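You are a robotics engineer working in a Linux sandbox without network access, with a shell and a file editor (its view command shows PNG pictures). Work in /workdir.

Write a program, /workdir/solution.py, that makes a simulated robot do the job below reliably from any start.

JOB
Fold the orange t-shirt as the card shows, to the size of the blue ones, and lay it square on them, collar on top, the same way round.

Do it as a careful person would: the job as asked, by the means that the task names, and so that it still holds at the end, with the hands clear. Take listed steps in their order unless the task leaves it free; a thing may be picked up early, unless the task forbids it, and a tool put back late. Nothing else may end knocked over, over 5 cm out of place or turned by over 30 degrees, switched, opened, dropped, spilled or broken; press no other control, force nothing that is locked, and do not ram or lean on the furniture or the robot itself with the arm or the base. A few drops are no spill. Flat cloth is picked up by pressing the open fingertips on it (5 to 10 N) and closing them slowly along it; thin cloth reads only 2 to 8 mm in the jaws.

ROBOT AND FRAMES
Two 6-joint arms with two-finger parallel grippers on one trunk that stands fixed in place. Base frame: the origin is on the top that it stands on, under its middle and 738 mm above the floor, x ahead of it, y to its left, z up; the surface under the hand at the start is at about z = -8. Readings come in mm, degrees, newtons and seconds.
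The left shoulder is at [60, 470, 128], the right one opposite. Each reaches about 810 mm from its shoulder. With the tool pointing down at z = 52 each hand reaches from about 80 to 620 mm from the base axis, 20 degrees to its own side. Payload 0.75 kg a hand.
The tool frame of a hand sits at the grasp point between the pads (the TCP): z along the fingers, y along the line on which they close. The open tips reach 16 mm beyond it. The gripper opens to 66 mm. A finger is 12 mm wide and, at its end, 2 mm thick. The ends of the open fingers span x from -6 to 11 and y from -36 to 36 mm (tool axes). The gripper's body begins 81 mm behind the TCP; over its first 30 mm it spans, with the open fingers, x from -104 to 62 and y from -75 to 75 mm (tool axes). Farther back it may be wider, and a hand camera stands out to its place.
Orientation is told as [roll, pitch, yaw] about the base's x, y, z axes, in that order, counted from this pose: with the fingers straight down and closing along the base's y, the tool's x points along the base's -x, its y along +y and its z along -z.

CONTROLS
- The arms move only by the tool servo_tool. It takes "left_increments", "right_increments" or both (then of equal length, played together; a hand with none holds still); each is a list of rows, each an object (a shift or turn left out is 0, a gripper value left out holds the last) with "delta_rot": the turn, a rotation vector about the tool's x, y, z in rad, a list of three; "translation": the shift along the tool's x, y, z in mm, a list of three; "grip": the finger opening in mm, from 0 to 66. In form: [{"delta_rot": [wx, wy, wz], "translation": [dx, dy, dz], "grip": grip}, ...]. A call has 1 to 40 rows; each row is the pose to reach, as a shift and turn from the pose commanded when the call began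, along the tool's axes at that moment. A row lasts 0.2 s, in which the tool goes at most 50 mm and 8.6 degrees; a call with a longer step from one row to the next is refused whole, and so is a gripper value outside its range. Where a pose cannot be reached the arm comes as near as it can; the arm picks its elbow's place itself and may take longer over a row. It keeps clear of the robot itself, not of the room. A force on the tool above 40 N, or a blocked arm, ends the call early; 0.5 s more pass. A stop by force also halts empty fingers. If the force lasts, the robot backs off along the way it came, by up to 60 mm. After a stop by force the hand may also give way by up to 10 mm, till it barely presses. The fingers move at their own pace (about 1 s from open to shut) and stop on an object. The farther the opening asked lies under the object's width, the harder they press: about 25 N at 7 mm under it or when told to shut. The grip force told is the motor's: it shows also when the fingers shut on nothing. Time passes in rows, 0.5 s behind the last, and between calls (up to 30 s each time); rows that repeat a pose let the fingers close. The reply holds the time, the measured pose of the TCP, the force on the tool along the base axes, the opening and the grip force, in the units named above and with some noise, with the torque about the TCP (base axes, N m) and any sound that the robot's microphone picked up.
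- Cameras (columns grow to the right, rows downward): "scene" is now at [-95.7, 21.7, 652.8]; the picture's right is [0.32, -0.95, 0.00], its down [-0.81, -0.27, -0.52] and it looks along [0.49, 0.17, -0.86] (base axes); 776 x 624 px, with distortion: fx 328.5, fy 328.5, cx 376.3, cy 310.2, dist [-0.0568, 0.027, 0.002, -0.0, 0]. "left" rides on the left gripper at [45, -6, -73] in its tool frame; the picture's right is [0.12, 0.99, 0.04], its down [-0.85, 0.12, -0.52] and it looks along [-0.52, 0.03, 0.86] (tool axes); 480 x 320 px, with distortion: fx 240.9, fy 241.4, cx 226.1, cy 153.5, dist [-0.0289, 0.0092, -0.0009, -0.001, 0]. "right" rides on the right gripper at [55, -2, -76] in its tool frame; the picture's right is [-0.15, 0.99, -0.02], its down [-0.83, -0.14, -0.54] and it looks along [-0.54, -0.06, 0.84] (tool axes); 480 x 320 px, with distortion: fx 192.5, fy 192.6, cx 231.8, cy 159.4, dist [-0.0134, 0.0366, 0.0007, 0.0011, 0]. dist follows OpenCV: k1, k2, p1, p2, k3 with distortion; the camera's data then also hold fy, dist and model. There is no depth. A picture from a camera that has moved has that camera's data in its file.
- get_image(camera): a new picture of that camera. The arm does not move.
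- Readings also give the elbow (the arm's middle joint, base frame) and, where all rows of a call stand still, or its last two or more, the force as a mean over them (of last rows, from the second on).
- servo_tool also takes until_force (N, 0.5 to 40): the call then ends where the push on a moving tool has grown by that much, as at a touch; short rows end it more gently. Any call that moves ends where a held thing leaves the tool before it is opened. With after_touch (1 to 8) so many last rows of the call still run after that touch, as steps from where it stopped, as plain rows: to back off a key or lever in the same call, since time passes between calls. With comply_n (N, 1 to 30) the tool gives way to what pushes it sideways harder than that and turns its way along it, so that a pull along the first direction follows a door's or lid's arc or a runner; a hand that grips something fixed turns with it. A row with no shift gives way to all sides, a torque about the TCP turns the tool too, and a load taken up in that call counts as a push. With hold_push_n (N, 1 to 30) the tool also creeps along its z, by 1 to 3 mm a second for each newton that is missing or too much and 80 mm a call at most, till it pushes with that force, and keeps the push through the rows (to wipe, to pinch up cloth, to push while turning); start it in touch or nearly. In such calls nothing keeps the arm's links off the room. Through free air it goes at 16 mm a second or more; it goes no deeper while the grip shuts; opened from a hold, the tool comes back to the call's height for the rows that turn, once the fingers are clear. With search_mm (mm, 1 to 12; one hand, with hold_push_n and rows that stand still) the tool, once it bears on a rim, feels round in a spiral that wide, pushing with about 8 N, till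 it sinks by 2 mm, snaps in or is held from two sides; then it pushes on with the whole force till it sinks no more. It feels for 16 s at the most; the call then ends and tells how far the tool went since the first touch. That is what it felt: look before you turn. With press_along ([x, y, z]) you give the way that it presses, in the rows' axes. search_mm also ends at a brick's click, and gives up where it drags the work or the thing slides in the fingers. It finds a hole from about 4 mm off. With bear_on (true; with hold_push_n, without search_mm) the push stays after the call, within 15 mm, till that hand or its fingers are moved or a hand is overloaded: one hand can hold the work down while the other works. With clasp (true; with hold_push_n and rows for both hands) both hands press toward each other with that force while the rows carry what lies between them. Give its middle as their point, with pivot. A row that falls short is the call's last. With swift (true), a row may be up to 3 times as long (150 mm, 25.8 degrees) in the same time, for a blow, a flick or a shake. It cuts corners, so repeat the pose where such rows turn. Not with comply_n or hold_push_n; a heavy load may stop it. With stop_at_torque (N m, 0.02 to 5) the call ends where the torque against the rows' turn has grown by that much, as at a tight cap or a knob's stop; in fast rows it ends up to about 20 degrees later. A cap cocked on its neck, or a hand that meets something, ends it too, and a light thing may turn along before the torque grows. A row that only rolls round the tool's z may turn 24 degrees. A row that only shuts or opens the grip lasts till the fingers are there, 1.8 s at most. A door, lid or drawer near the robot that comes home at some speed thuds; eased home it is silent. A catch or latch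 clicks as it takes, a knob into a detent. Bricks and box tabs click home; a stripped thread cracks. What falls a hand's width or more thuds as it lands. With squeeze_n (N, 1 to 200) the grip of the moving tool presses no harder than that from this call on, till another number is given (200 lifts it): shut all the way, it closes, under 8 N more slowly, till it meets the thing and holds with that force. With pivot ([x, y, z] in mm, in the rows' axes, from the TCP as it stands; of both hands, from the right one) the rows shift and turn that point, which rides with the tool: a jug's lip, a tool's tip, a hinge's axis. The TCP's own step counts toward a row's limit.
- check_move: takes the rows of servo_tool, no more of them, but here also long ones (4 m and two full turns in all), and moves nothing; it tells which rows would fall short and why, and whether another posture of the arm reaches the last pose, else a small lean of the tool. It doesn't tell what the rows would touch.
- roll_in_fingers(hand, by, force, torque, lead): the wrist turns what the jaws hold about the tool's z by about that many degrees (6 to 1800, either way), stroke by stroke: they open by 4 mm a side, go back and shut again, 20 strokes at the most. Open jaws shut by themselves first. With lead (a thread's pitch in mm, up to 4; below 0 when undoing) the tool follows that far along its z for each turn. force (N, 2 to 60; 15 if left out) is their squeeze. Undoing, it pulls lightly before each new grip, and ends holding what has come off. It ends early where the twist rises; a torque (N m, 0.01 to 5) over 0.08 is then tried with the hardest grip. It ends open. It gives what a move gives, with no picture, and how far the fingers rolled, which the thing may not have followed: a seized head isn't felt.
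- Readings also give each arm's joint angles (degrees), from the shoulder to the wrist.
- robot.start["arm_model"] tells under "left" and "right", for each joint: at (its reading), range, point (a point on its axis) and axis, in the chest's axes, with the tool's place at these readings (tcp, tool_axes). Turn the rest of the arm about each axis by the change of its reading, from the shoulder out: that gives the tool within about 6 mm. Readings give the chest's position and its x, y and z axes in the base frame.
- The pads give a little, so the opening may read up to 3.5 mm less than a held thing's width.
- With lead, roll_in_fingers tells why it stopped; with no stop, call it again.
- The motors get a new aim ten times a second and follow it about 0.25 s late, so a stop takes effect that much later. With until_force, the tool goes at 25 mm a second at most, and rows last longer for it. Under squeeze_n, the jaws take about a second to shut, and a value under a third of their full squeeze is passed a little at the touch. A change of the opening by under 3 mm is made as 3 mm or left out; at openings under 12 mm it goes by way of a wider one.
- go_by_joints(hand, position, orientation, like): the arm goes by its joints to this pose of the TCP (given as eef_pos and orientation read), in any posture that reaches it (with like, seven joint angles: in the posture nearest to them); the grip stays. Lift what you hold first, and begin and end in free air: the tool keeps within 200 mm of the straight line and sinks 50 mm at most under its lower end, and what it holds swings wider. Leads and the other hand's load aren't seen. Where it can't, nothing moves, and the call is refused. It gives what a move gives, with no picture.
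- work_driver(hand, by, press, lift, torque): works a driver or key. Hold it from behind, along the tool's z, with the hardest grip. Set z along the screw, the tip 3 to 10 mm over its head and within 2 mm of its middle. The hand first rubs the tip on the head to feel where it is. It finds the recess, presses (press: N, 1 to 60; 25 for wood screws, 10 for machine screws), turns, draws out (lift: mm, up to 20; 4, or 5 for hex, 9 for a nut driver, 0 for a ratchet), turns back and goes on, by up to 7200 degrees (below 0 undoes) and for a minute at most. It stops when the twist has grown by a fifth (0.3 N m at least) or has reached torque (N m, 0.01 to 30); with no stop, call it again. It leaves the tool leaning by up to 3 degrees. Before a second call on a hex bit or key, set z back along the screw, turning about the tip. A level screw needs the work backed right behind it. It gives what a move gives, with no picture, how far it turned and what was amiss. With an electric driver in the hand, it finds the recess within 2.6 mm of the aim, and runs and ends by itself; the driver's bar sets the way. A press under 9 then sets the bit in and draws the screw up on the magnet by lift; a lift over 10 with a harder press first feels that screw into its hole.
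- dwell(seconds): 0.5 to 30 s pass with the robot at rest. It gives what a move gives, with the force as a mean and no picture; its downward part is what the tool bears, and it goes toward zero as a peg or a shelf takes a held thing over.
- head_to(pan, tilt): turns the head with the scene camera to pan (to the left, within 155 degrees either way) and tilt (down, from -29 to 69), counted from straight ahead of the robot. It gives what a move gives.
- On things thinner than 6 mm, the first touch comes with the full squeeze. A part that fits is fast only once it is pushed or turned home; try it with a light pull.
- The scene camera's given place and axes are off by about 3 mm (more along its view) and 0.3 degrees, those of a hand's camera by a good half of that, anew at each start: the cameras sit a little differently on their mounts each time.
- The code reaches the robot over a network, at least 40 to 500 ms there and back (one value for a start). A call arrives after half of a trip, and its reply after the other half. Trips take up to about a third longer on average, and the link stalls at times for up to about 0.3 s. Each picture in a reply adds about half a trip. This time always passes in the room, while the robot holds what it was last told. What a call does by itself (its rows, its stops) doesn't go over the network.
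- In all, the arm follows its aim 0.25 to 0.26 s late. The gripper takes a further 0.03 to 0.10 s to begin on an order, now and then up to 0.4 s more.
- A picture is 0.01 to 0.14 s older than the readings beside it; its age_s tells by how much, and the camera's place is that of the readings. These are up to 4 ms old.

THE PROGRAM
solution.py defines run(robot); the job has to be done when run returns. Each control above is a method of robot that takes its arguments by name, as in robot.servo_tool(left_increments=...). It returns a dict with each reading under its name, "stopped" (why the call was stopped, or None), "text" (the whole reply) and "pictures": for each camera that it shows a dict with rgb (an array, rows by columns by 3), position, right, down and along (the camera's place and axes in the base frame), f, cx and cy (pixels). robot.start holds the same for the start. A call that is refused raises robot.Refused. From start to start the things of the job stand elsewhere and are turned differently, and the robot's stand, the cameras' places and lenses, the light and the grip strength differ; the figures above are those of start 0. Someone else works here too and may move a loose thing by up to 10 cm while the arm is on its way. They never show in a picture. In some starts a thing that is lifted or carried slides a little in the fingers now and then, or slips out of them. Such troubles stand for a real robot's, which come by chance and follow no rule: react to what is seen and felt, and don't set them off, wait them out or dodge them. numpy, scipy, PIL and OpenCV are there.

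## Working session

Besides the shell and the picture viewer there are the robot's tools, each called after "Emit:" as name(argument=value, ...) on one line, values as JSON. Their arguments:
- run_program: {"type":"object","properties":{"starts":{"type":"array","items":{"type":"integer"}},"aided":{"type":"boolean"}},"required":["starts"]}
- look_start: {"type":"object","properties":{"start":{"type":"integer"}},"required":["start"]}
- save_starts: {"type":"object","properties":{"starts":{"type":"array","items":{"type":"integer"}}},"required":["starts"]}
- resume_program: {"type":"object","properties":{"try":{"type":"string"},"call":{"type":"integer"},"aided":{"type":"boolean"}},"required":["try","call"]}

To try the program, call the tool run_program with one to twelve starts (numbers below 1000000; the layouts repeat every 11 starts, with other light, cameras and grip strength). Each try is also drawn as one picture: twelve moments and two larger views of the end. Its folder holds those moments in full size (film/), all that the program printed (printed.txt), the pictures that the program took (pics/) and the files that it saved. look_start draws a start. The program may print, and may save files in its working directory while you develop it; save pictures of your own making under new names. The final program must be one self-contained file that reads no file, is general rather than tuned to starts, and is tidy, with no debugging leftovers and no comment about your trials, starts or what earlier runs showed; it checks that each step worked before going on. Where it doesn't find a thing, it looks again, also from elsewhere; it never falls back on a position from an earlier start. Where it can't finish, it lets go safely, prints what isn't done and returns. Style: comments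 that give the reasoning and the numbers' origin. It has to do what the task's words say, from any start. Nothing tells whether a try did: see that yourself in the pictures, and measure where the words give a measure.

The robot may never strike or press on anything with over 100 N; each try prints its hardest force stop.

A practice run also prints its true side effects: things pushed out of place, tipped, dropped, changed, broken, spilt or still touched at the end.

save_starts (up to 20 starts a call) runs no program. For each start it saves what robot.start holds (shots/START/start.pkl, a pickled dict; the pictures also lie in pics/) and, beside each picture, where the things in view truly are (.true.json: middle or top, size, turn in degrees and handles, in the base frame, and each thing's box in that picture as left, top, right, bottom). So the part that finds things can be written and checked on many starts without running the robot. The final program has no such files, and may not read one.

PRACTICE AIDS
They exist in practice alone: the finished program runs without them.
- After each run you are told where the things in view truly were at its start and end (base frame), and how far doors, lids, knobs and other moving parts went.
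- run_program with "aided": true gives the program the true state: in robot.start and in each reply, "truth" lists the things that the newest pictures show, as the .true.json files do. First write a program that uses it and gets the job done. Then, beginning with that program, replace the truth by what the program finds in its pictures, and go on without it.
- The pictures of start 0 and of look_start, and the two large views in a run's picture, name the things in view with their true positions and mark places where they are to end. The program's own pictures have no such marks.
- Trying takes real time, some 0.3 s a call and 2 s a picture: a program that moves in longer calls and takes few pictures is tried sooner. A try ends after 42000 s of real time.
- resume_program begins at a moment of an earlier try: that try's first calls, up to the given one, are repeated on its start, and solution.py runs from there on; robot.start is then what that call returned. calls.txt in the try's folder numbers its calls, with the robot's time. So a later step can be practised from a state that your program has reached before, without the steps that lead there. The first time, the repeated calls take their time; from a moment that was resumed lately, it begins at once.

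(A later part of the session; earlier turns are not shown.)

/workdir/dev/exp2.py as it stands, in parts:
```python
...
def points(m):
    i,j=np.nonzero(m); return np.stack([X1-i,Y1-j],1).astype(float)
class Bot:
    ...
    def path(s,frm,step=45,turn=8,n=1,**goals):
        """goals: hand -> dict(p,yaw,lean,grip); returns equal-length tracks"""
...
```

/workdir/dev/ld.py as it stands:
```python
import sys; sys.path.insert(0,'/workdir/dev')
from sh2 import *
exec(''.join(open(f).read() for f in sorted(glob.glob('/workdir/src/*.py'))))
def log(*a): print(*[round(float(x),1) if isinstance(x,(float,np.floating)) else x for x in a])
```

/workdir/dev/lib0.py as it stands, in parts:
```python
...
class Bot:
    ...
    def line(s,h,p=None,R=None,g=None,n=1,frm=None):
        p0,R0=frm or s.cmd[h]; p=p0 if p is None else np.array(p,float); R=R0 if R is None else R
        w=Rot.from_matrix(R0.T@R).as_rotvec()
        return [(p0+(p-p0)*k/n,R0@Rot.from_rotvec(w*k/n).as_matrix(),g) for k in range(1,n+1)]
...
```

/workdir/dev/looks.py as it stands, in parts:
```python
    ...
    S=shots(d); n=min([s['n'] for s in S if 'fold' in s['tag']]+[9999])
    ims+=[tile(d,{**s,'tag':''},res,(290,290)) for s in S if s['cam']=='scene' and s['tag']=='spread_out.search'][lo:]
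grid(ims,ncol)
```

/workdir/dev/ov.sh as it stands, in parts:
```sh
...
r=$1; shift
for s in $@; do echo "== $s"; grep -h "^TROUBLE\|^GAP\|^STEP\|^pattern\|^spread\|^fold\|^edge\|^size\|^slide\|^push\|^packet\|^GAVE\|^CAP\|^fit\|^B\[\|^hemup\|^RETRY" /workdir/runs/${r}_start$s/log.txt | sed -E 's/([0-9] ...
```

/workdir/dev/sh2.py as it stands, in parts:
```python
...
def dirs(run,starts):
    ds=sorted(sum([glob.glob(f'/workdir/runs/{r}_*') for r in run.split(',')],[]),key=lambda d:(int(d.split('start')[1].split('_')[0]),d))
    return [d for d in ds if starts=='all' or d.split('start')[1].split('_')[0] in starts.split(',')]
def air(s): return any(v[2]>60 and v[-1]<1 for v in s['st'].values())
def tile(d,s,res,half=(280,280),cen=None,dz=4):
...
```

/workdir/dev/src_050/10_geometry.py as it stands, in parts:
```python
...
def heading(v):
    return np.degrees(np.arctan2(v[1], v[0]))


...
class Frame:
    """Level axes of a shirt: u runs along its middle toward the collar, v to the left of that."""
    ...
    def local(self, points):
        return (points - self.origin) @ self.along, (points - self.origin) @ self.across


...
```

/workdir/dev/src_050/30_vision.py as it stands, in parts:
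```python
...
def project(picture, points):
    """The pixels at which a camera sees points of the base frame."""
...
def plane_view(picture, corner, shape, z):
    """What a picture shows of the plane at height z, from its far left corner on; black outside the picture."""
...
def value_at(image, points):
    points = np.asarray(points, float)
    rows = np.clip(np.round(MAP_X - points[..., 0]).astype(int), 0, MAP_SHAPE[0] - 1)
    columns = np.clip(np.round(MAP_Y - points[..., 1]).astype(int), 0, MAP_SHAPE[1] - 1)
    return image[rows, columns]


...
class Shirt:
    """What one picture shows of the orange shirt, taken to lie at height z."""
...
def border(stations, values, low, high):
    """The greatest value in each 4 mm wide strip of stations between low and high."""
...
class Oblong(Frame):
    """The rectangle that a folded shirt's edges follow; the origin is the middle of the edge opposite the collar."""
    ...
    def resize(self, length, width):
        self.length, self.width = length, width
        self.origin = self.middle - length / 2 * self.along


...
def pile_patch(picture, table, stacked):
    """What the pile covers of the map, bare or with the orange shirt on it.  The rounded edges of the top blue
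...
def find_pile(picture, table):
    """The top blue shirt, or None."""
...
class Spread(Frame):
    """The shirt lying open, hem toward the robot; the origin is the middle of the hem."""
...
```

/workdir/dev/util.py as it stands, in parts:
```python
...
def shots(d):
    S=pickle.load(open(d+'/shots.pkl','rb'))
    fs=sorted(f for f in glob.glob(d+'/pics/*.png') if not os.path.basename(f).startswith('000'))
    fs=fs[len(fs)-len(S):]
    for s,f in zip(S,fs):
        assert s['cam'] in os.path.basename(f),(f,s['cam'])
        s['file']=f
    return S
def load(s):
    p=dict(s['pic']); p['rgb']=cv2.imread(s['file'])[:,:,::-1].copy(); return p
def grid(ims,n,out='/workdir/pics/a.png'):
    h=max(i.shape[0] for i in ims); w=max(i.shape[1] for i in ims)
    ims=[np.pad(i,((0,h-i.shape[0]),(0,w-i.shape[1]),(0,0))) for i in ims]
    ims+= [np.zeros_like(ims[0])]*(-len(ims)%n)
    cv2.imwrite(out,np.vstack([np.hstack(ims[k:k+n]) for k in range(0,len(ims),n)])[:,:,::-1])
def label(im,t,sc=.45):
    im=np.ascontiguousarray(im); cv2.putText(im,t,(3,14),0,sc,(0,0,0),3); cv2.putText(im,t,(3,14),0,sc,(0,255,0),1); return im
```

```bash
cd /workdir && cat dev/sh2.py | head -60; cat > dev/fp.py <<'E'
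# fp.py run start:call:hand ... : hand picture at hover + scene crop before/after
exec(open('/workdir/dev/ld.py').read())
run=sys.argv[1]; ims=[]
for spec in sys.argv[2:]:
    st,n,h=spec.split(':'); n=int(n); hand={'l':'left','r':'right'}[h]
    d=dirs(run,st)[0]; S=shots(d)
    hs=[s for s in S if s['cam']==hand and s['n']>n][0]
    before=[s for s in S if s['cam']=='scene' and s['n']<n][-1]; after=[s for s in S if s['cam']=='scene' and s['n']>n][0]
    c=hs['note'][1]
    row=[]
    for s in (before,after):
        p=load(d,s); v=plane_view(p,c+60,(121,121),s['z']+4).astype(np.uint8); v=cv2.resize(v,(242,242))[...,::-1].copy()
        for m in before['marks']:
            q=((c+60-m)[:,::-1]*2).astype(int); cv2.line(v,tuple(q[0]),tuple(q[1]),(255,255,0),1)
        row.append(v)
    p=load(d,hs); v=p['rgb'][...,::-1].copy()
    for m in before['marks']:
        q=project(p,np.column_stack([m+hs['note'][0],[hs['z']+2]*2])).astype(int); cv2.line(v,tuple(q[0]),tuple(q[1]),(255,255,0),2)
    v=cv2.resize(v,(363,242)); cv2.putText(v,f"{spec} {hs['note'][0]}",(3,14),0,0.5,(0,255,0),1)
    ims.append(np.hstack([row[0],v,row[1]]))
if len(ims)%2: ims.append(0*ims[0])
cv2.imwrite('/workdir/pics/a.png',np.vstack([np.hstack(ims[i:i+2]) for i in range(0,len(ims),2)]))
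E
python3 dev/fp.py 050 22:95:r 26:69:l 26:129:l 26:158:l 29:57:l 29:66:l 33:125:l 33:137:r
```

```text
# usage: sh2.py RUN starts res ncol selector   selector: python expr on (S, k, s) list -> indexes
import sys; sys.path.insert(0,'/workdir/dev')
from util import *
def dirs(run,starts):
    ds=sorted(sum([glob.glob(f'/workdir/runs/{r}_*') for r in run.split(',')],[]),key=lambda d:(int(d.split('start')[1].split('_')[0]),d))
    return [d for d in ds if starts=='all' or d.split('start')[1].split('_')[0] in starts.split(',')]
def air(s): return any(v[2]>60 and v[-1]<1 for v in s['st'].values())
def tile(d,s,res,half=(280,280),cen=None,dz=4):
    p=load(s)
    if s['cam']!='scene':
        k=2*half[1]/res/480; im=cv2.resize(p['rgb'],None,fx=k,fy=k,interpolation=cv2.INTER_AREA)
    elif air(s) and s.get('snap'):
        c=project(p,np.mean([v[:3]-[0,0,min(v[2]/2,130)] for v in s['st'].values() if v[-1]<1],0)); r=int(half[1]*.62)
        im=cv2.resize(cv2.getRectSubPix(p['rgb'],(2*r,int(2*r*half[0]/half[1])),(float(c[0]),float(c[1]))),(int(2*half[1]/res),int(2*half[0]/res)),interpolation=cv2.INTER_CUBIC)
    else:
        c=cen if cen is not None else (np.array(s['T']['centre']) if s.get('T') else s.get('cen',(320,0)))
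        if half[0]>=270: c=(320,c[1])
        im=topdown(p,s.get('z',-5)+dz,c[0]-half[0],c[0]+half[0],c[1]-half[1],c[1]+half[1],res); f=lambda q:(int((c[1]+half[1]-q[1])/res),int((c[0]+half[0]-q[0])/res))
        if s.get('T'):
            for q,col in zip(s['T']['own_corners']+[s['T']['neck']],[(255,0,0)]*2+[(0,200,0)]*2+[(0,0,255)]): cv2.circle(im,f(q),2,col,-1)
        for m in s.get('marks',[]):
            cv2.polylines(im,[np.array([f(q) for q in m],np.int32)],False,(0,255,255),1)
    return label(im,d.split('start')[1]+f" #{s.get('n','')} "+s['tag'][-18:]+(f" t{s['T']['top_z']-s['z']:.0f}" if s.get('T') else ''),.4)Traceback (most recent call last):
  File "/workdir/dev/fp.py", line 12, in <module>
    p=load(d,s); v=plane_view(p,c+60,(121,121),s['z']+4).astype(np.uint8); v=cv2.resize(v,(242,242))[...,::-1].copy()
TypeError: load() takes 1 positional argument but 2 were given
```

View /workdir/pics/a.png

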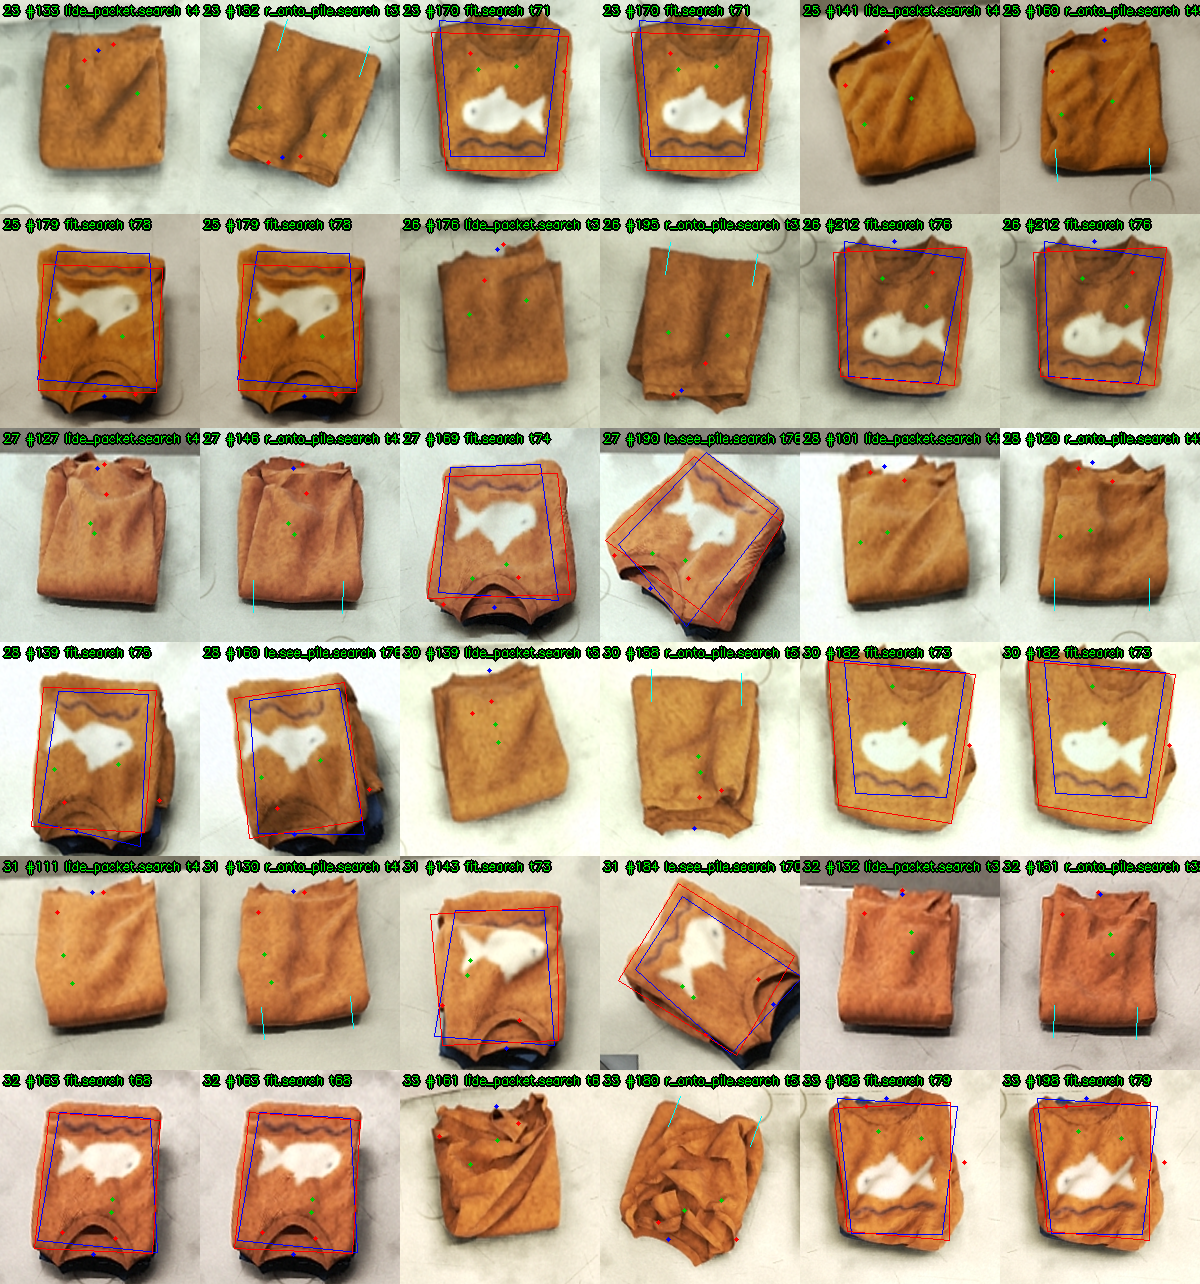

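```bash
cd /workdir && sed -i 's/load(d,/load(/g' dev/fp.py && rm pics/a.png && python3 dev/fp.py 050 22:95:r 26:69:l 26:129:l 26:158:l 29:57:l 29:66:l 33:125:l 33:137:r
```

```text
Traceback (most recent call last):
  File "/workdir/dev/fp.py", line 18, in <module>
    q=project(p,np.column_stack([m+hs['note'][0],[hs['z']+2]*2])).astype(int); cv2.line(v,tuple(q[0]),tuple(q[1]),(255,255,0),2)
                                                                               ~~~~~~~~^^^^^^^^^^^^^^^^^^^^^^^^^^^^^^^^^^^^^^^^^
cv2.error: OpenCV(4.12.0) :-1: error: (-5:Bad argument) in function 'line'
> Overload resolution failed:
>  - Can't parse 'pt1'. Sequence item with index 0 has a wrong type
>  - Can't parse 'pt1'. Sequence item with index 0 has a wrong type
```

View /workdir/pics/a.png

```text
The path /workdir/pics/a.png does not exist. Please provide a valid path.
```

```bash
cd /workdir && sed -i 's/for m in before\[.marks.\]:/for m in [m for m in before["marks"] if dist(m[0],c)<60]:/' dev/fp.py && python3 dev/fp.py 050 22:95:r 26:69:l 26:129:l 26:158:l 29:57:l 29:66:l 33:125:l 33:137:r
```

```text
(no output)
```

View /workdir/pics/a.png

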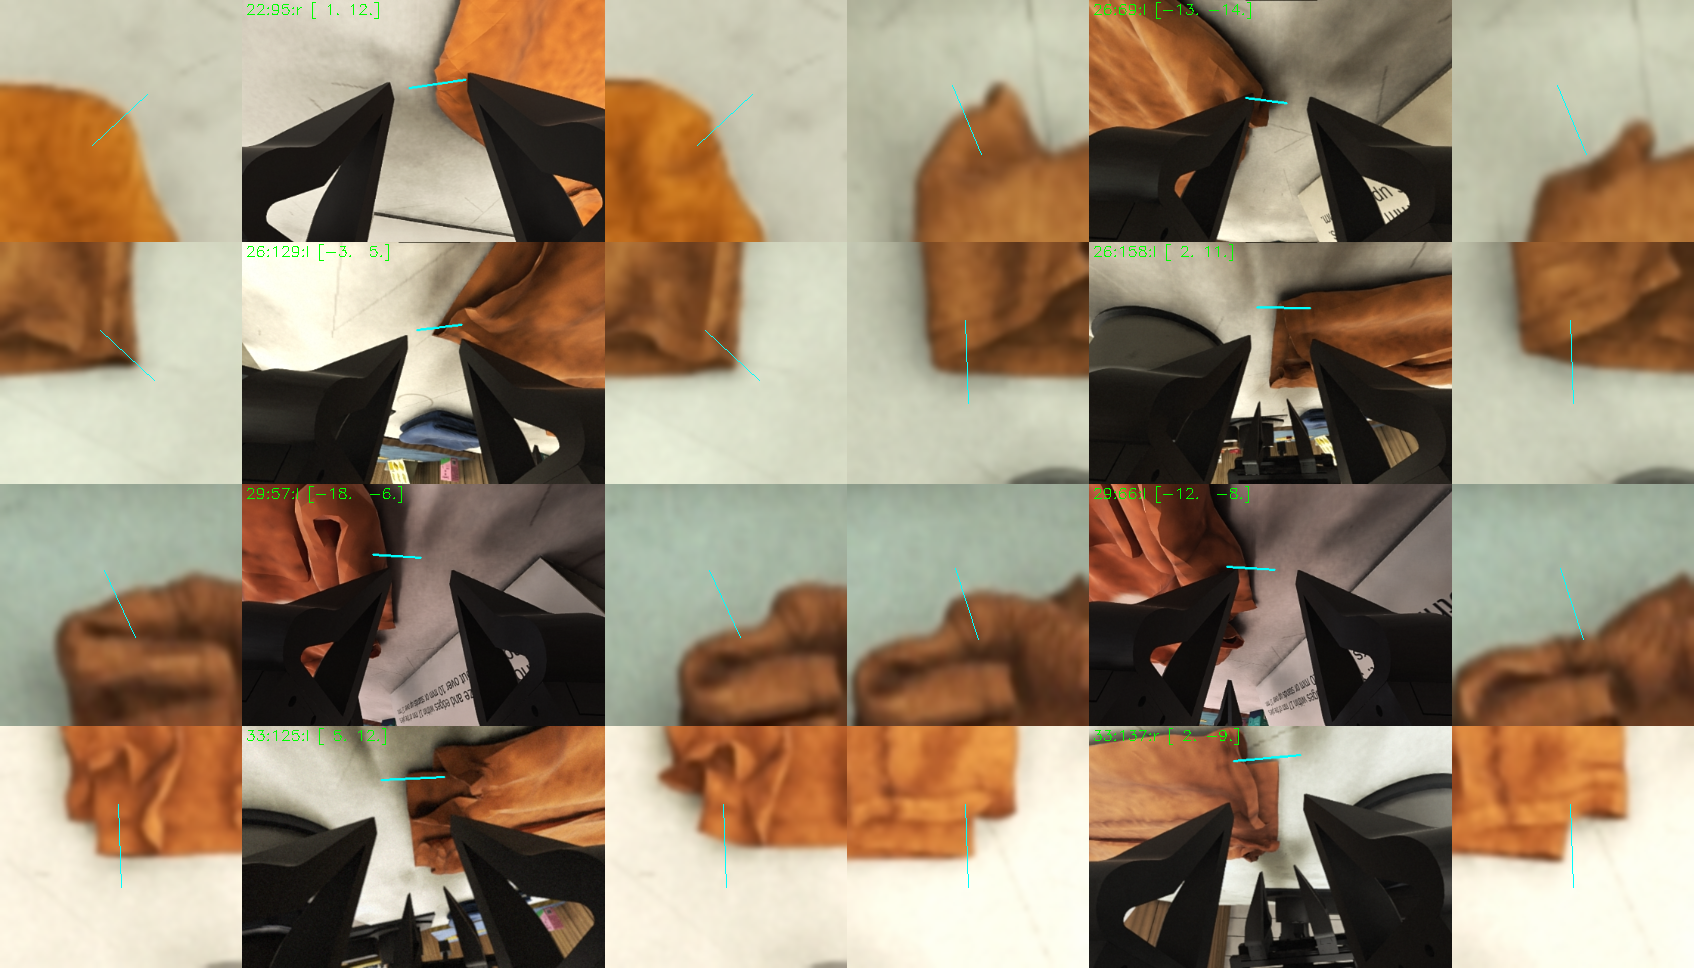

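```bash
cd /workdir && for s in 23 25 26 27 28 30 31 32 33; do echo "== $s"; grep -h "^size\|^packet\|^spots\|^fit\|^B\[" runs/050_start$s/log.txt | sed -E 's/np.float64//g; s/([0-9])\.[0-9]+/\1/g; s/ +/ /g; s/\[ /[/g; s/\. / /g; s/\.\]/]/g' | cut -c1-170; grep "^pile" runs/050_start$s/log.txt | head -1; done
```

```text
== 23
size [327 1] -0 w 172 l 427 beyond 6 fill 0
size [449 4 ] 0 w 186 l 200 beyond 13 fill 0
packet [292 175] 161 177 199
spots {'right': ((30), (65)), 'left': ((31), (-63))}
fit 22 1 edges [99 102] out [2 7] 14 white 0 0 spine 14
fit -0 -1 edges [100 105] out [3 2] 13 white 5992 [69 -4 ] spine -10
fit 0 -2 edges [99 105] out [3 2] 13 white 5937 [70 -3] spine -26
B[(-1,70),(1,-70),(191,-90),(203,90)] O[(-22,77),(-20,-90),(181,-103),(184,102)] neck(207,-2) hem[(153,42),(128,-98)] sl[(130,30),(135,-27)] top45
pile [ 262.2 -221.7] 1.74 180.19 215.73
== 25
size [309 35] 11 w 177 l 420 beyond 17 fill 0
size [426 56] 18 w 178 l 208 beyond 10 fill 0
packet [278 -183] 2 176 208
spots {'left': ((35), (69)), 'right': ((31), (-70))}
fit -16 -6 edges [89 102] out [3 3] 18 white 4586 [47 -6] spine -22
fit 5 -0 edges [95 100] out [1 4] 19 white 5212 [71 -3] spine -3
fit 5 0 edges [95 98] out [1 4 ] 20 white 5534 [71 -3] spine -9
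B[(-2,69),(2,-69),(195,-90),(200,90)] O[(20,89),(23,-89),(206,90),(212,-87)] neck(216,11) hem[(211,58),(162,-81)] sl[(106,-61),(124,35)] top51
pile [345.4 289.2] -151.95 179.21 213.53
== 26
size [316 -4] 2 w 171 l 436 beyond 7 fill 0
size [437 0] 6 w 179 l 204 beyond 17 fill 0
packet [270 192] 171 179 218
spots {'right': ((28), (67)), 'left': ((31), (-64))}
fit -8 4 edges [96 98] out [12 2] 19 white 0 0 spine 99
fit 1 -0 edges [96 101 ] out [6 3] 20 white 0 0 spine 109
fit 3 -1 edges [96 102] out [5 2] 20 white 5874 [82 -3] spine -4
B[(0,-67),(0,67),(190,-90),(201,90)] O[(-1,-91),(-1,79),(184,105),(207,-94)] neck(207,15) hem[(190,82),(165,-45)] sl[(150,29),(114,-41)] top51
pile [ 123.3 -172.5] 8.19 179.04 213.34
== 27
size [311 -4] -4 w 170 l 427 beyond 18 fill 0
size [428 -14] -3 w 180 l 215 beyond 7 fill 0
packet [278 -178] -0 181 207
spots {'left': ((34), (66)), 'right': ((34), (-67))}
fit -14 -2 edges [100 103] out [0 2] 15 white 5832 [53 -3] spine -15
fit 9 -0 edges [107 105] out [2 4] 15 white 6008 [77 -6] spine -0
fit 1 0 edges [110 107] out [4 6] 15 white 5476 [74 -3] spine -8
fit 1 0 edges [110 107] out [4 6] 14 white 5266 [74 -4] spine -11
B[(-1,68),(1,-68),(187,-90),(204,90)] O[(13,-76),(13,92),(195,109),(196,-107)] neck(212,-7) hem[(168,31),(206,-83)] sl[(168,-38),(148,13)] top47
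B[(-3,68),(3,-68),(194,-78),(221,78)] O[(9,87),(19,-78),(187,112),(202,-97)] neck(214,0) hem[(165,33),(211,-73)] sl[(172,-32),(148,13)] top50
pile [362.  277.6] 136.89 179.01 215.59
== 28
size [321 -1] 2 w 177 l 425 beyond 17 fill 0
size [444 -2 ] 7 w 182 l 197 beyond 15 fill 0
packet [282 -185] -0 185 199
spots {'left': ((33), (70)), 'right': ((34), (-70))}
fit 9 -12 edges [92 106] out [4 1] 15 white 5939 [67 -16] spine -17
fit 0 -0 edges [108 101] out [1 1] 16 white 5932 [61 -14] spine -27
fit -1 -0 edges [107 102] out [1 1] 15 white 5758 [61 -18] spine -32
B[(-5,68),(5,-68),(203,-78),(224,78)] O[(-11,79),(1,-90),(202,82),(211,-88)] neck(211,-19) hem[(152,99),(170,-42)] sl[(122,-61),(104,32)] top48
B[(0,-68),(0,68),(200,-79),(222,79)] O[(-9,77),(-4,-91),(199,78),(206,-93)] neck(209,-25) hem[(155,94),(167,-46)] sl[(118,-64),(103,26)] top49
pile [300.5 390.5] -176.82 179.39 211.54
== 30
size [305 26] 6 w 170 l 430 beyond 6 fill 0
size [432 36 ] 12 w 176 l 206 beyond 7 fill 0
packet [284 194] 179 178 224
spots {'right': ((35), (64)), 'left': ((29), (-70))}
fit 17 2 edges [99 97] out [6 9] 17 white 5883 [112 3] spine 8
fit 22 6 edges [107 100] out [9 7] 14 white 5910 [93 1] spine -9
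fit 4 7 edges [112 102] out [6 11] 15 white 5972 [74 1] spine -31
fit 5 6 edges [112 103] out [6 11 ] 16 white 5891 [77 -0] spine -42
B[(-1,-68),(1,68),(188,-91),(199,91)] O[(-39,-77),(-18,92),(186,-106),(197,116)] neck(209,-18) hem[(141,83),(78,-100)] sl[(108,-1),(164,17)] top47
pile [ 183.8 -197. ] -13.35 177.05 212.06
== 31
size [317 13] 3 w 170 l 425 beyond 14 fill 0
size [431 21] 5 w 183 l 202 beyond 11 fill 0
packet [279 -185] 5 181 204
spots {'left': ((33), (65)), 'right': ((37), (-68))}
fit -2 6 edges [98 95] out [1 6] 16 white 5775 [50 0] spine -23
fit -1 7 edges [99 95] out [1 5] 16 white 5622 [50 2] spine -34
B[(-3,67),(3,-67),(194,-91),(199,91)] O[(-9,86),(11,-105),(192,95),(207,-77)] neck(206,18) hem[(165,36),(147,-81)] sl[(78,-42),(100,-45)] top49
B[(-6,65),(6,-65),(197,-79),(211,79)] O[(-22,77),(-4,-93),(183,97),(205,-74)] neck(201,21) hem[(161,37),(149,-77)] sl[(77,-42),(101,-45)] top46
pile [275.1 213.9] -123.94 180.83 210.28
== 32
size [333 2] -2 w 166 l 425 beyond 10 fill 0
size [446 -5] -5 w 166 l 205 beyond 4 fill 0
packet [278 -185] -1 168 199
spots {'left': ((33), (60)), 'right': ((33), (-63))}
fit -0 -5 edges [88 98] out [1 2] 14 white 4917 [58 -0] spine -15
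fit 0 -5 edges [88 98] out [2 1] 14 white 5447 [58 -0] spine -24
B[(-1,-68),(1,68),(193,-90),(200,90)] O[(1,-83),(3,84),(203,82),(205,-95)] neck(209,-5) hem[(183,26),(178,-53)] sl[(125,18),(145,18)] top43
pile [429.7 367.1] -139.30 180.92 212.46
== 33
size [330 14] 2 w 171 l 432 beyond 16 fill 0
size [443 8] 6 w 178 l 190 beyond 14 fill 1
packet [283 192] 159 180 201
spots {'right': ((16), (60)), 'left': ((31), (-63))}
fit -9 9 edges [88 81] out [11 24] 18 white 5067 [83 0] spine -7
fit -2 5 edges [89 94] out [9 8] 17 white 4811 [90 -0] spine 3
fit -1 5 edges [89 95] out [9 12 ] 16 white 4770 [90 2] spine -10
B[(0,-69),(0,69),(192,-90),(202,90)] O[(-9,-79),(3,75),(188,96),(198,-79)] neck(203,17) hem[(191,47),(108,-101)] sl[(144,-36),(153,29)] top53
pile [ 220.7 -182.3] 3.26 178.45 214.16
```

```bash
cd /workdir && for d in runs/050_start* runs/041_start*; do grep -A1 "get_i fold_hem_up.pinch" $d/log.txt | grep note | head -2 | sed -E 's/ +/ /g; s/\] \[.*/]/' | tr '\n' ' '; done; echo; for s in 23 25 26 27 28 30 31 32 33; do  grep -h "^spread\|^fold\|^edge\|^hemup" runs/050_start$s/log.txt | sed -E 's/np.float64//g; s/([0-9])\.[0-9]+/\1/g; s/ +/ /g; s/\[ /[/g; s/\. / /g; s/\.\]/]/g' | tail -5 | tr '\n' ';'; echo; done
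cat > dev/fo.py <<'E'
import sys; sys.path.insert(0,'/workdir/dev')
from sh2 import *
run,starts=sys.argv[1:3]; res=float(sys.argv[3]); ncol=int(sys.argv[4])
ims=[]
for d in dirs(run,starts):
    S=[s for s in shots(d) if s['cam']=='scene']; last=None
    for s in S:
        if s['tag'].endswith(('fold_left_side.search','fold_right_side.search','fold_hem_up.search')) and s['tag']!=last:
            ims.append(tile(d,{**s,'tag':''},res,(250,250),cen=(325,0))); last=s['tag']
grid(ims,ncol)
E
python3 dev/fo.py 050 23,25,26,27,28,30,31,32,33,24 2 6
```

```text
 note [ 1. 15.]  note [-4. 4.]  note [-4. 3.]  note [ 6. -8.]  note [3. 4.]  note [ 3. -6.]  note [ 3. 11.]  note [1. 7.]  note [ 0. -6.]  note [0. 1.]  note [3. 5.]  note [ 7. -4.]  note [-6. 0.]  note [-4. -4.]  note [ 3. 21.]  note [-3. -8.]  note [2. 0.]  note [-8. -1.]  note [ 5. 12.]  note [ 2. -10.]  note [ 6. 13.]  note [-6. -3.]  note [-2. 5.]  note [ 4. -2.]  note [3. 3.]  note [0. 1.]  note [6. 5.]  note [ 7. -4.]  note [-10. 2.]  note [-6. -3.]  note [-6. -5.]  note [-10. 7.]  note [1. 7.]  note [0. 1.]  note [-4. -1.]  note [-7. -4.] 
spread [123 -3] -1 w 305 l 431 sl 243 miss 0;fold 139 55 0 -81;edge [114 3] -1 [90 84 ];fold 147 66 0 81;hemup [24 56] [27 -57] 0;
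spread [111 4] 9 w 323 l 412 sl 187 miss 12;fold 81 53 0 -81;edge [111 10] 8 [89 73];fold 107 68 0 108;hemup [35 62] [9 -51] -5;
fold 138 54 0 -81;edge [101 -2] 2 [87 65];edge [101 -4] 1 [90 67];fold 141 59 0 108;hemup [33 58] [24 -55] -1;
spread [106 -0] -2 w 316 l 423 sl 212 miss 5;fold 106 62 0 -81;edge [101 12] -4 [92 82];fold 128 68 0 81;hemup [29 53] [29 -60] 0;
spread [116 -7] 2 w 312 l 428 sl 193 miss 0;fold 84 64 0 -81;edge [107 -10] 3 [84 83];fold 121 72 0 108;hemup [25 52] [28 -61] 2;
spread [100 9] 1 w 314 l 423 sl 176 miss 10;fold 73 44 0 -108;edge [92 6] 3 [96 91 ];fold 110 72 0 108;hemup [29 53] [25 -60] 1;
spread [114 -8] 4 w 310 l 424 sl 204 miss 11;fold 98 54 0 -81;edge [106 -10] 5 [89 90];fold 146 61 0 81;hemup [35 53] [27 -62] 3;
spread [126 -6] 1 w 315 l 432 sl 202 miss 0;fold 123 68 0 -81;edge [124 -0] 0 [92 88];fold 103 74 0 81;hemup [26 53] [31 -60] 1;
spread [122 9] -0 w 313 l 420 sl 197 miss 5;fold 93 56 0 -81;edge [114 8] 0 [89 89];fold 108 66 0 81;hemup [31 60] [41 -67 ] 1;
```

View /workdir/pics/a.png

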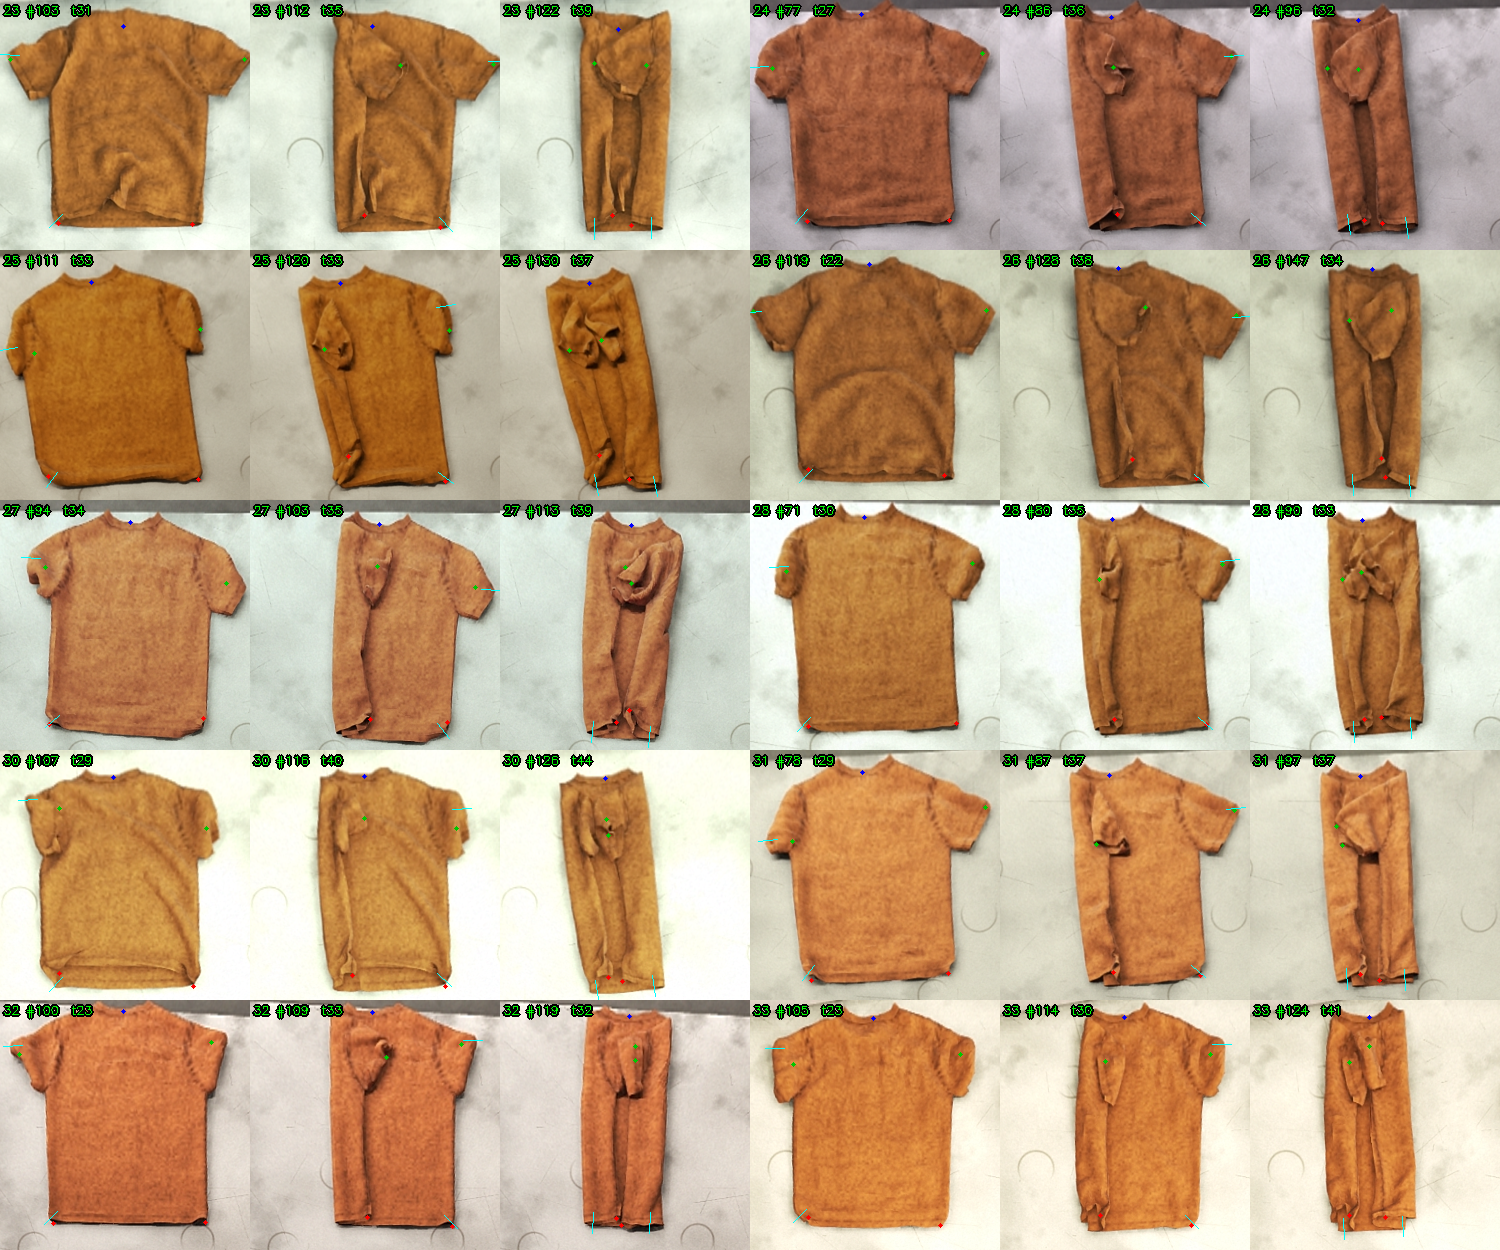

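```bash
cd /workdir && cat > dev/st.py <<'E'
exec(open('/workdir/dev/ld.py').read())
A=[]
for d in dirs(sys.argv[1],'all'):
    S=[s for s in shots(d) if s['cam']=='scene']
    for k,b in enumerate(S):
        if not b['tag'].endswith('fold_hem_up.search') or S[k-1]['tag']==b['tag']: continue
        a=[s for s in S[:k] if s['tag'].endswith('fold_left_side.search')][-1]
        sp=Spread(Shirt(load(a),a['z']+4)); n0=np.array(a['T']['neck'][:2]); n=np.array(b['T']['neck'][:2])
        F=Frame(sp.origin,n-sp.origin); u,v=F.local(Shirt(load(b),b['z']+8).points)
        e=[[np.median(border(u,s*v,c-20,c+20)) for c in (30,130,215,300,380)] for s in (1,-1)]
        A.append(np.ravel(e)); print(d[-2:],np.round(e).astype(int).tolist(),'neck err',round(sp.local(n0)[1]),'moved',np.round(n-n0))
print(np.mean(A,0).round(),np.std(A,0).round())
E
python3 dev/st.py 050
```

```text
23 [[83, 83, 82, 79, 71], [72, 83, 92, 99, 103]] neck err 14 moved [-6. 10.]
24 [[76, 83, 87, 90, 91], [82, 82, 80, 78, 78]] neck err 0 moved [-11.   7.]
25 [[72, 79, 87, 90, 88], [79, 89, 92, 89, 84]] neck err -4 moved [-2.  4.]
26 [[63, 73, 81, 86, 88], [84, 89, 92, 93, 91]] neck err 2 moved [-9. -7.]
27 [[83, 88, 89, 85, 81], [69, 79, 79, 95, 101]] neck err 11 moved [-6. -1.]
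28 [[71, 78, 80, 75, 69], [90, 94, 97, 104, 104]] neck err 10 moved [-6.  3.]
30 [[68, 81, 88, 93, 91], [85, 84, 83, 80, 77]] neck err 0 moved [-2. 16.]
31 [[86, 90, 89, 84, 81], [76, 78, 83, 87, 89]] neck err 2 moved [-9.  3.]
32 [[90, 92, 95, 91, 86], [65, 69, 72, 76, 82]] neck err 2 moved [-10. -13.]
33 [[79, 88, 90, 88, 82], [87, 88, 80, 75, 71]] neck err -5 moved [2. 9.]
[77. 84. 87. 86. 83. 79. 83. 85. 88. 88.] [ 8.  6.  4.  5.  7.  8.  7.  7. 10. 11.]
```

```bash
cd /workdir && python3 - <<'E'
import json,glob
for s in range(20):
    fs=glob.glob(f'shots/{s}/**/*scene*.true.json',recursive=True)
    if not fs: continue
    T=json.load(open(fs[0])); T=T if isinstance(T,list) else T.get('things',T)
    print(s,[(t['name'][:14],[round(x) for x in (t.get('centre') or t.get('middle') or t.get('top'))][:2]) for t in T if 'blue' not in t['name']])
E
cat > dev/nk.py <<'E'
exec(open('/workdir/dev/ld.py').read())
D=[]
for d in dirs('039,041,050','all'):
    for s in shots(d):
        if s['cam']=='scene' and s['tag']=='spread_out.search' and s['T']:
            n=np.array(s['T']['neck'][:2])
            if n[0]<480 or abs(n[1])>120: continue
            sh=Shirt(load(s),s['z']+4)
            if sh.area<125000: continue
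            body = Oblong(sh.points[sh.points[:, 0] < sh.points[:, 0].min() + 240], [1, 0]); u,v=body.local(sh.points)
            D.append((np.maximum(border(v, u, -120, 120), 0.7 * u.max()),body.local(n)[1]))
import pickle; pickle.dump(D,open('/tmp/nk.pkl','wb')); print(len(D))
for cap in (2.5,4):
  for w in (14,18,24,30):
    E=[]
    for top,t in D:
        peaks = np.minimum(np.subtract(*(ndimage.gaussian_filter1d(top, blur, mode="nearest") for blur in (1, 4))), cap)
        offsets = np.arange(-34, 35, 4); E.append(offsets[np.argmax(peaks[8:26] + peaks[34:52] - (offsets / w) ** 2)]-t)
    print(cap,w,np.mean(E).round(1),np.std(E).round(1),np.sort(np.abs(E))[-6:].round())
print(np.round([t for _,t in D]).astype(int)); print(np.round(E).astype(int))
E
python3 dev/nk.py
```

```text
0 [('orange t-shirt', [190, 219]), ('clothes peg bo', [790, -413])]
1 [('orange t-shirt', [172, 118]), ('clothes peg bo', [763, -483])]
2 [('orange t-shirt', [322, -84])]
3 [('orange t-shirt', [327, -115])]
4 [('orange t-shirt', [270, 207]), ('clothes peg bo', [752, -453])]
5 [('orange t-shirt', [314, -116])]
6 [('orange t-shirt', [270, 3])]
7 [('orange t-shirt', [252, 54]), ('folding card', [693, -21])]
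8 [('orange t-shirt', [264, 207]), ('clothes peg bo', [742, -438]), ('folding card', [674, 180])]
9 [('orange t-shirt', [308, -261])]
10 [('orange t-shirt', [298, -19])]
11 [('orange t-shirt', [190, 219]), ('clothes peg bo', [790, -413]), ('folding card', [648, 192])]
12 [('orange t-shirt', [172, 118]), ('clothes peg bo', [763, -483])]
13 [('orange t-shirt', [322, -84])]
14 [('orange t-shirt', [328, -115])]
15 [('orange t-shirt', [270, 207]), ('clothes peg bo', [752, -453])]
16 [('orange t-shirt', [314, -116])]
17 [('orange t-shirt', [270, 3])]
18 [('orange t-shirt', [252, 54])]
19 [('orange t-shirt', [264, 207]), ('clothes peg bo', [742, -438])]
51
2.5 14 1.9 10.3 [11. 11. 11. 12. 15. 61.]
2.5 18 2.7 13.6 [11. 11. 11. 11. 12. 89.]
2.5 24 2.0 13.9 [11. 11. 11. 12. 21. 89.]
2.5 30 2.1 13.9 [11. 11. 11. 12. 21. 89.]
4 14 2.3 11.0 [11. 12. 15. 15. 24. 61.]
4 18 3.0 14.0 [10. 11. 12. 15. 24. 89.]
4 24 2.6 14.2 [11. 12. 15. 21. 24. 89.]
4 30 2.7 14.2 [11. 12. 15. 21. 24. 89.]
[ -8  -8   4  10  11   0  -9  12  -8  10   0  -8  -3   1   4  -5  -7  -1 -14  -9 -18 -13   8  -4   5   2  -5 -11   2   2   2   6   2  -3  13  -2 -55 -17  -6   2   4   4   4   9   8   0  -1  10   0
   0  -3]
[  6   2 -10   8  11   2 -21 -10   2   0  -2  10   5  -3   2   3  -3  -1  12  15  24   7   6  10   9   0  -1   5   0  -4  -4  -8  -4  -3   1   0  89   3   4  -4  -2  -2  -6  -7 -10  -6   7   4  -2
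  -2   5]
```

```bash
cd /workdir && cat > dev/ol.py <<'E'
# outlines of blue (before) and orange (after release) in the pile's frame
exec(open('/workdir/dev/ld.py').read())
ims=[]
for d in dirs(sys.argv[1],sys.argv[2]):
    S=[s for s in shots(d) if s['cam']=='scene']
    for k,b in enumerate(S):
        if not (('fit' in b['tag'] or 'judge' in b['tag']) and not air(b) and min(v[-1] for v in b['st'].values())>5): continue
        a=[s for s in S[:k] if 'see_pile' in s['tag']][-1]
        pile=find_pile(load(a),a['z']); p=load(b)
        m=Shirt(p,b['z']+42).mask&Shirt(p,b['z']+58).mask
        K=1.15; uu,vv=np.meshgrid(250-np.arange(int(290*K))/K,130-np.arange(int(260*K))/K,indexing='ij')
        P=pile.origin+uu[...,None]*pile.along+vv[...,None]*pile.across
        px=project(p,np.dstack([P,np.full(uu.shape,b['z']+58)])).astype(np.float32); im=cv2.remap(p['rgb'],px[...,0],px[...,1],cv2.INTER_CUBIC)
        for mm,col in ((pile_patch(load(a),a['z'],False),(0,0,255)),(m,(255,0,0))):
            cv2.drawContours(im,cv2.findContours(value_at(mm,P).astype(np.uint8),0,1)[0],-1,col,1)
        for T,col in ((b['B'],(0,255,255)),(b['T'],(255,255,0))):
            for q in (T['corners']+[T['neck']] if T else []):
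                u,v=pile.local(np.array(q[:2])); cv2.circle(im,(int((130-v)*K),int((250-u)*K)),3,col,-1)
        ims.append(label(im,d.split('start')[1]+f" #{b['n']} h{heading(pile.along):.0f} {pile.width:.0f}x{pile.length:.0f}",.45))
grid(ims,5)
E
python3 dev/ol.py 050 all; python3 -c "
import pickle; S=pickle.load(open('/workdir/runs/050_start32/shots.pkl','rb')); print(S[-1]['T']); print(S[-1]['B'])"
```

```text
{'name': 'orange t-shirt', 'centre': [341.0, 61.0, 45.0], 'corners': [[226.0, -17.0, 44.0], [425.0, -30.0, 58.0], [437.0, 137.0, 47.0], [234.0, 160.0, 50.0]], 'top_z': 66.0, 'own_corners': [[249.0, 38.0, 35.0], [258.0, 117.0, 43.0], [307.0, 43.0, 51.0], [287.0, 44.0, 44.0]], 'lies_open': 0.27, 'neck': [225.0, 71.0, 39.0]}
{'name': 'folded blue t-shirt', 'centre': [322.0, 59.0, 23.0], 'corners': [[228.0, -25.0, 16.0], [428.0, -14.0, 25.0], [438.0, 122.0, 24.0], [245.0, 155.0, 18.0]], 'top_z': 38.0}Traceback (most recent call last):
  File "/workdir/dev/ol.py", line 17, in <module>
    for q in (T['corners']+[T['neck']] if T else []):
                            ~^^^^^^^^
KeyError: 'neck'
```

View /workdir/pics/a.png

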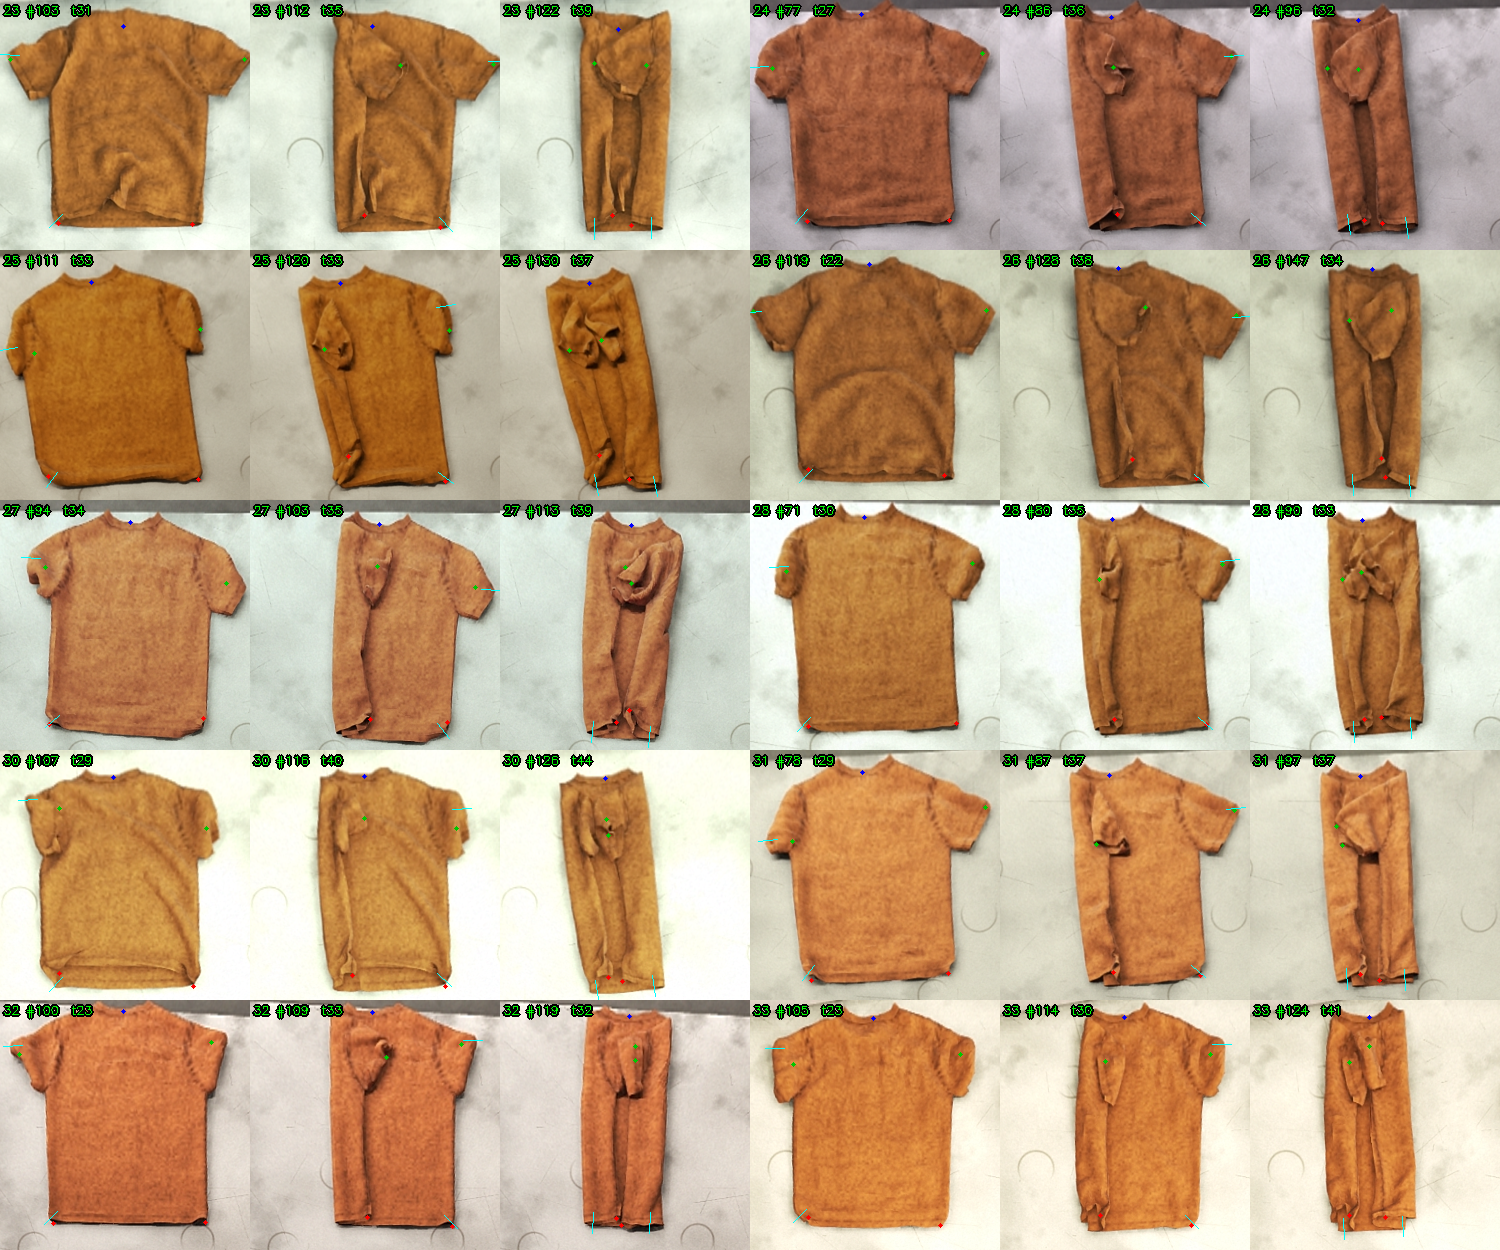

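```bash
cd /workdir && rm -f pics/a.png; sed -i "s/T\['corners'\]+\[T\['neck'\]\] if T/T['corners']+[T.get('neck',T['centre'])] if T/" dev/ol.py; sed -i '2a import os\nif os.path.exists("/workdir/pics/a.png"): os.remove("/workdir/pics/a.png")' dev/sh2.py; python3 dev/ol.py 050 all
```

```text
(no output)
```

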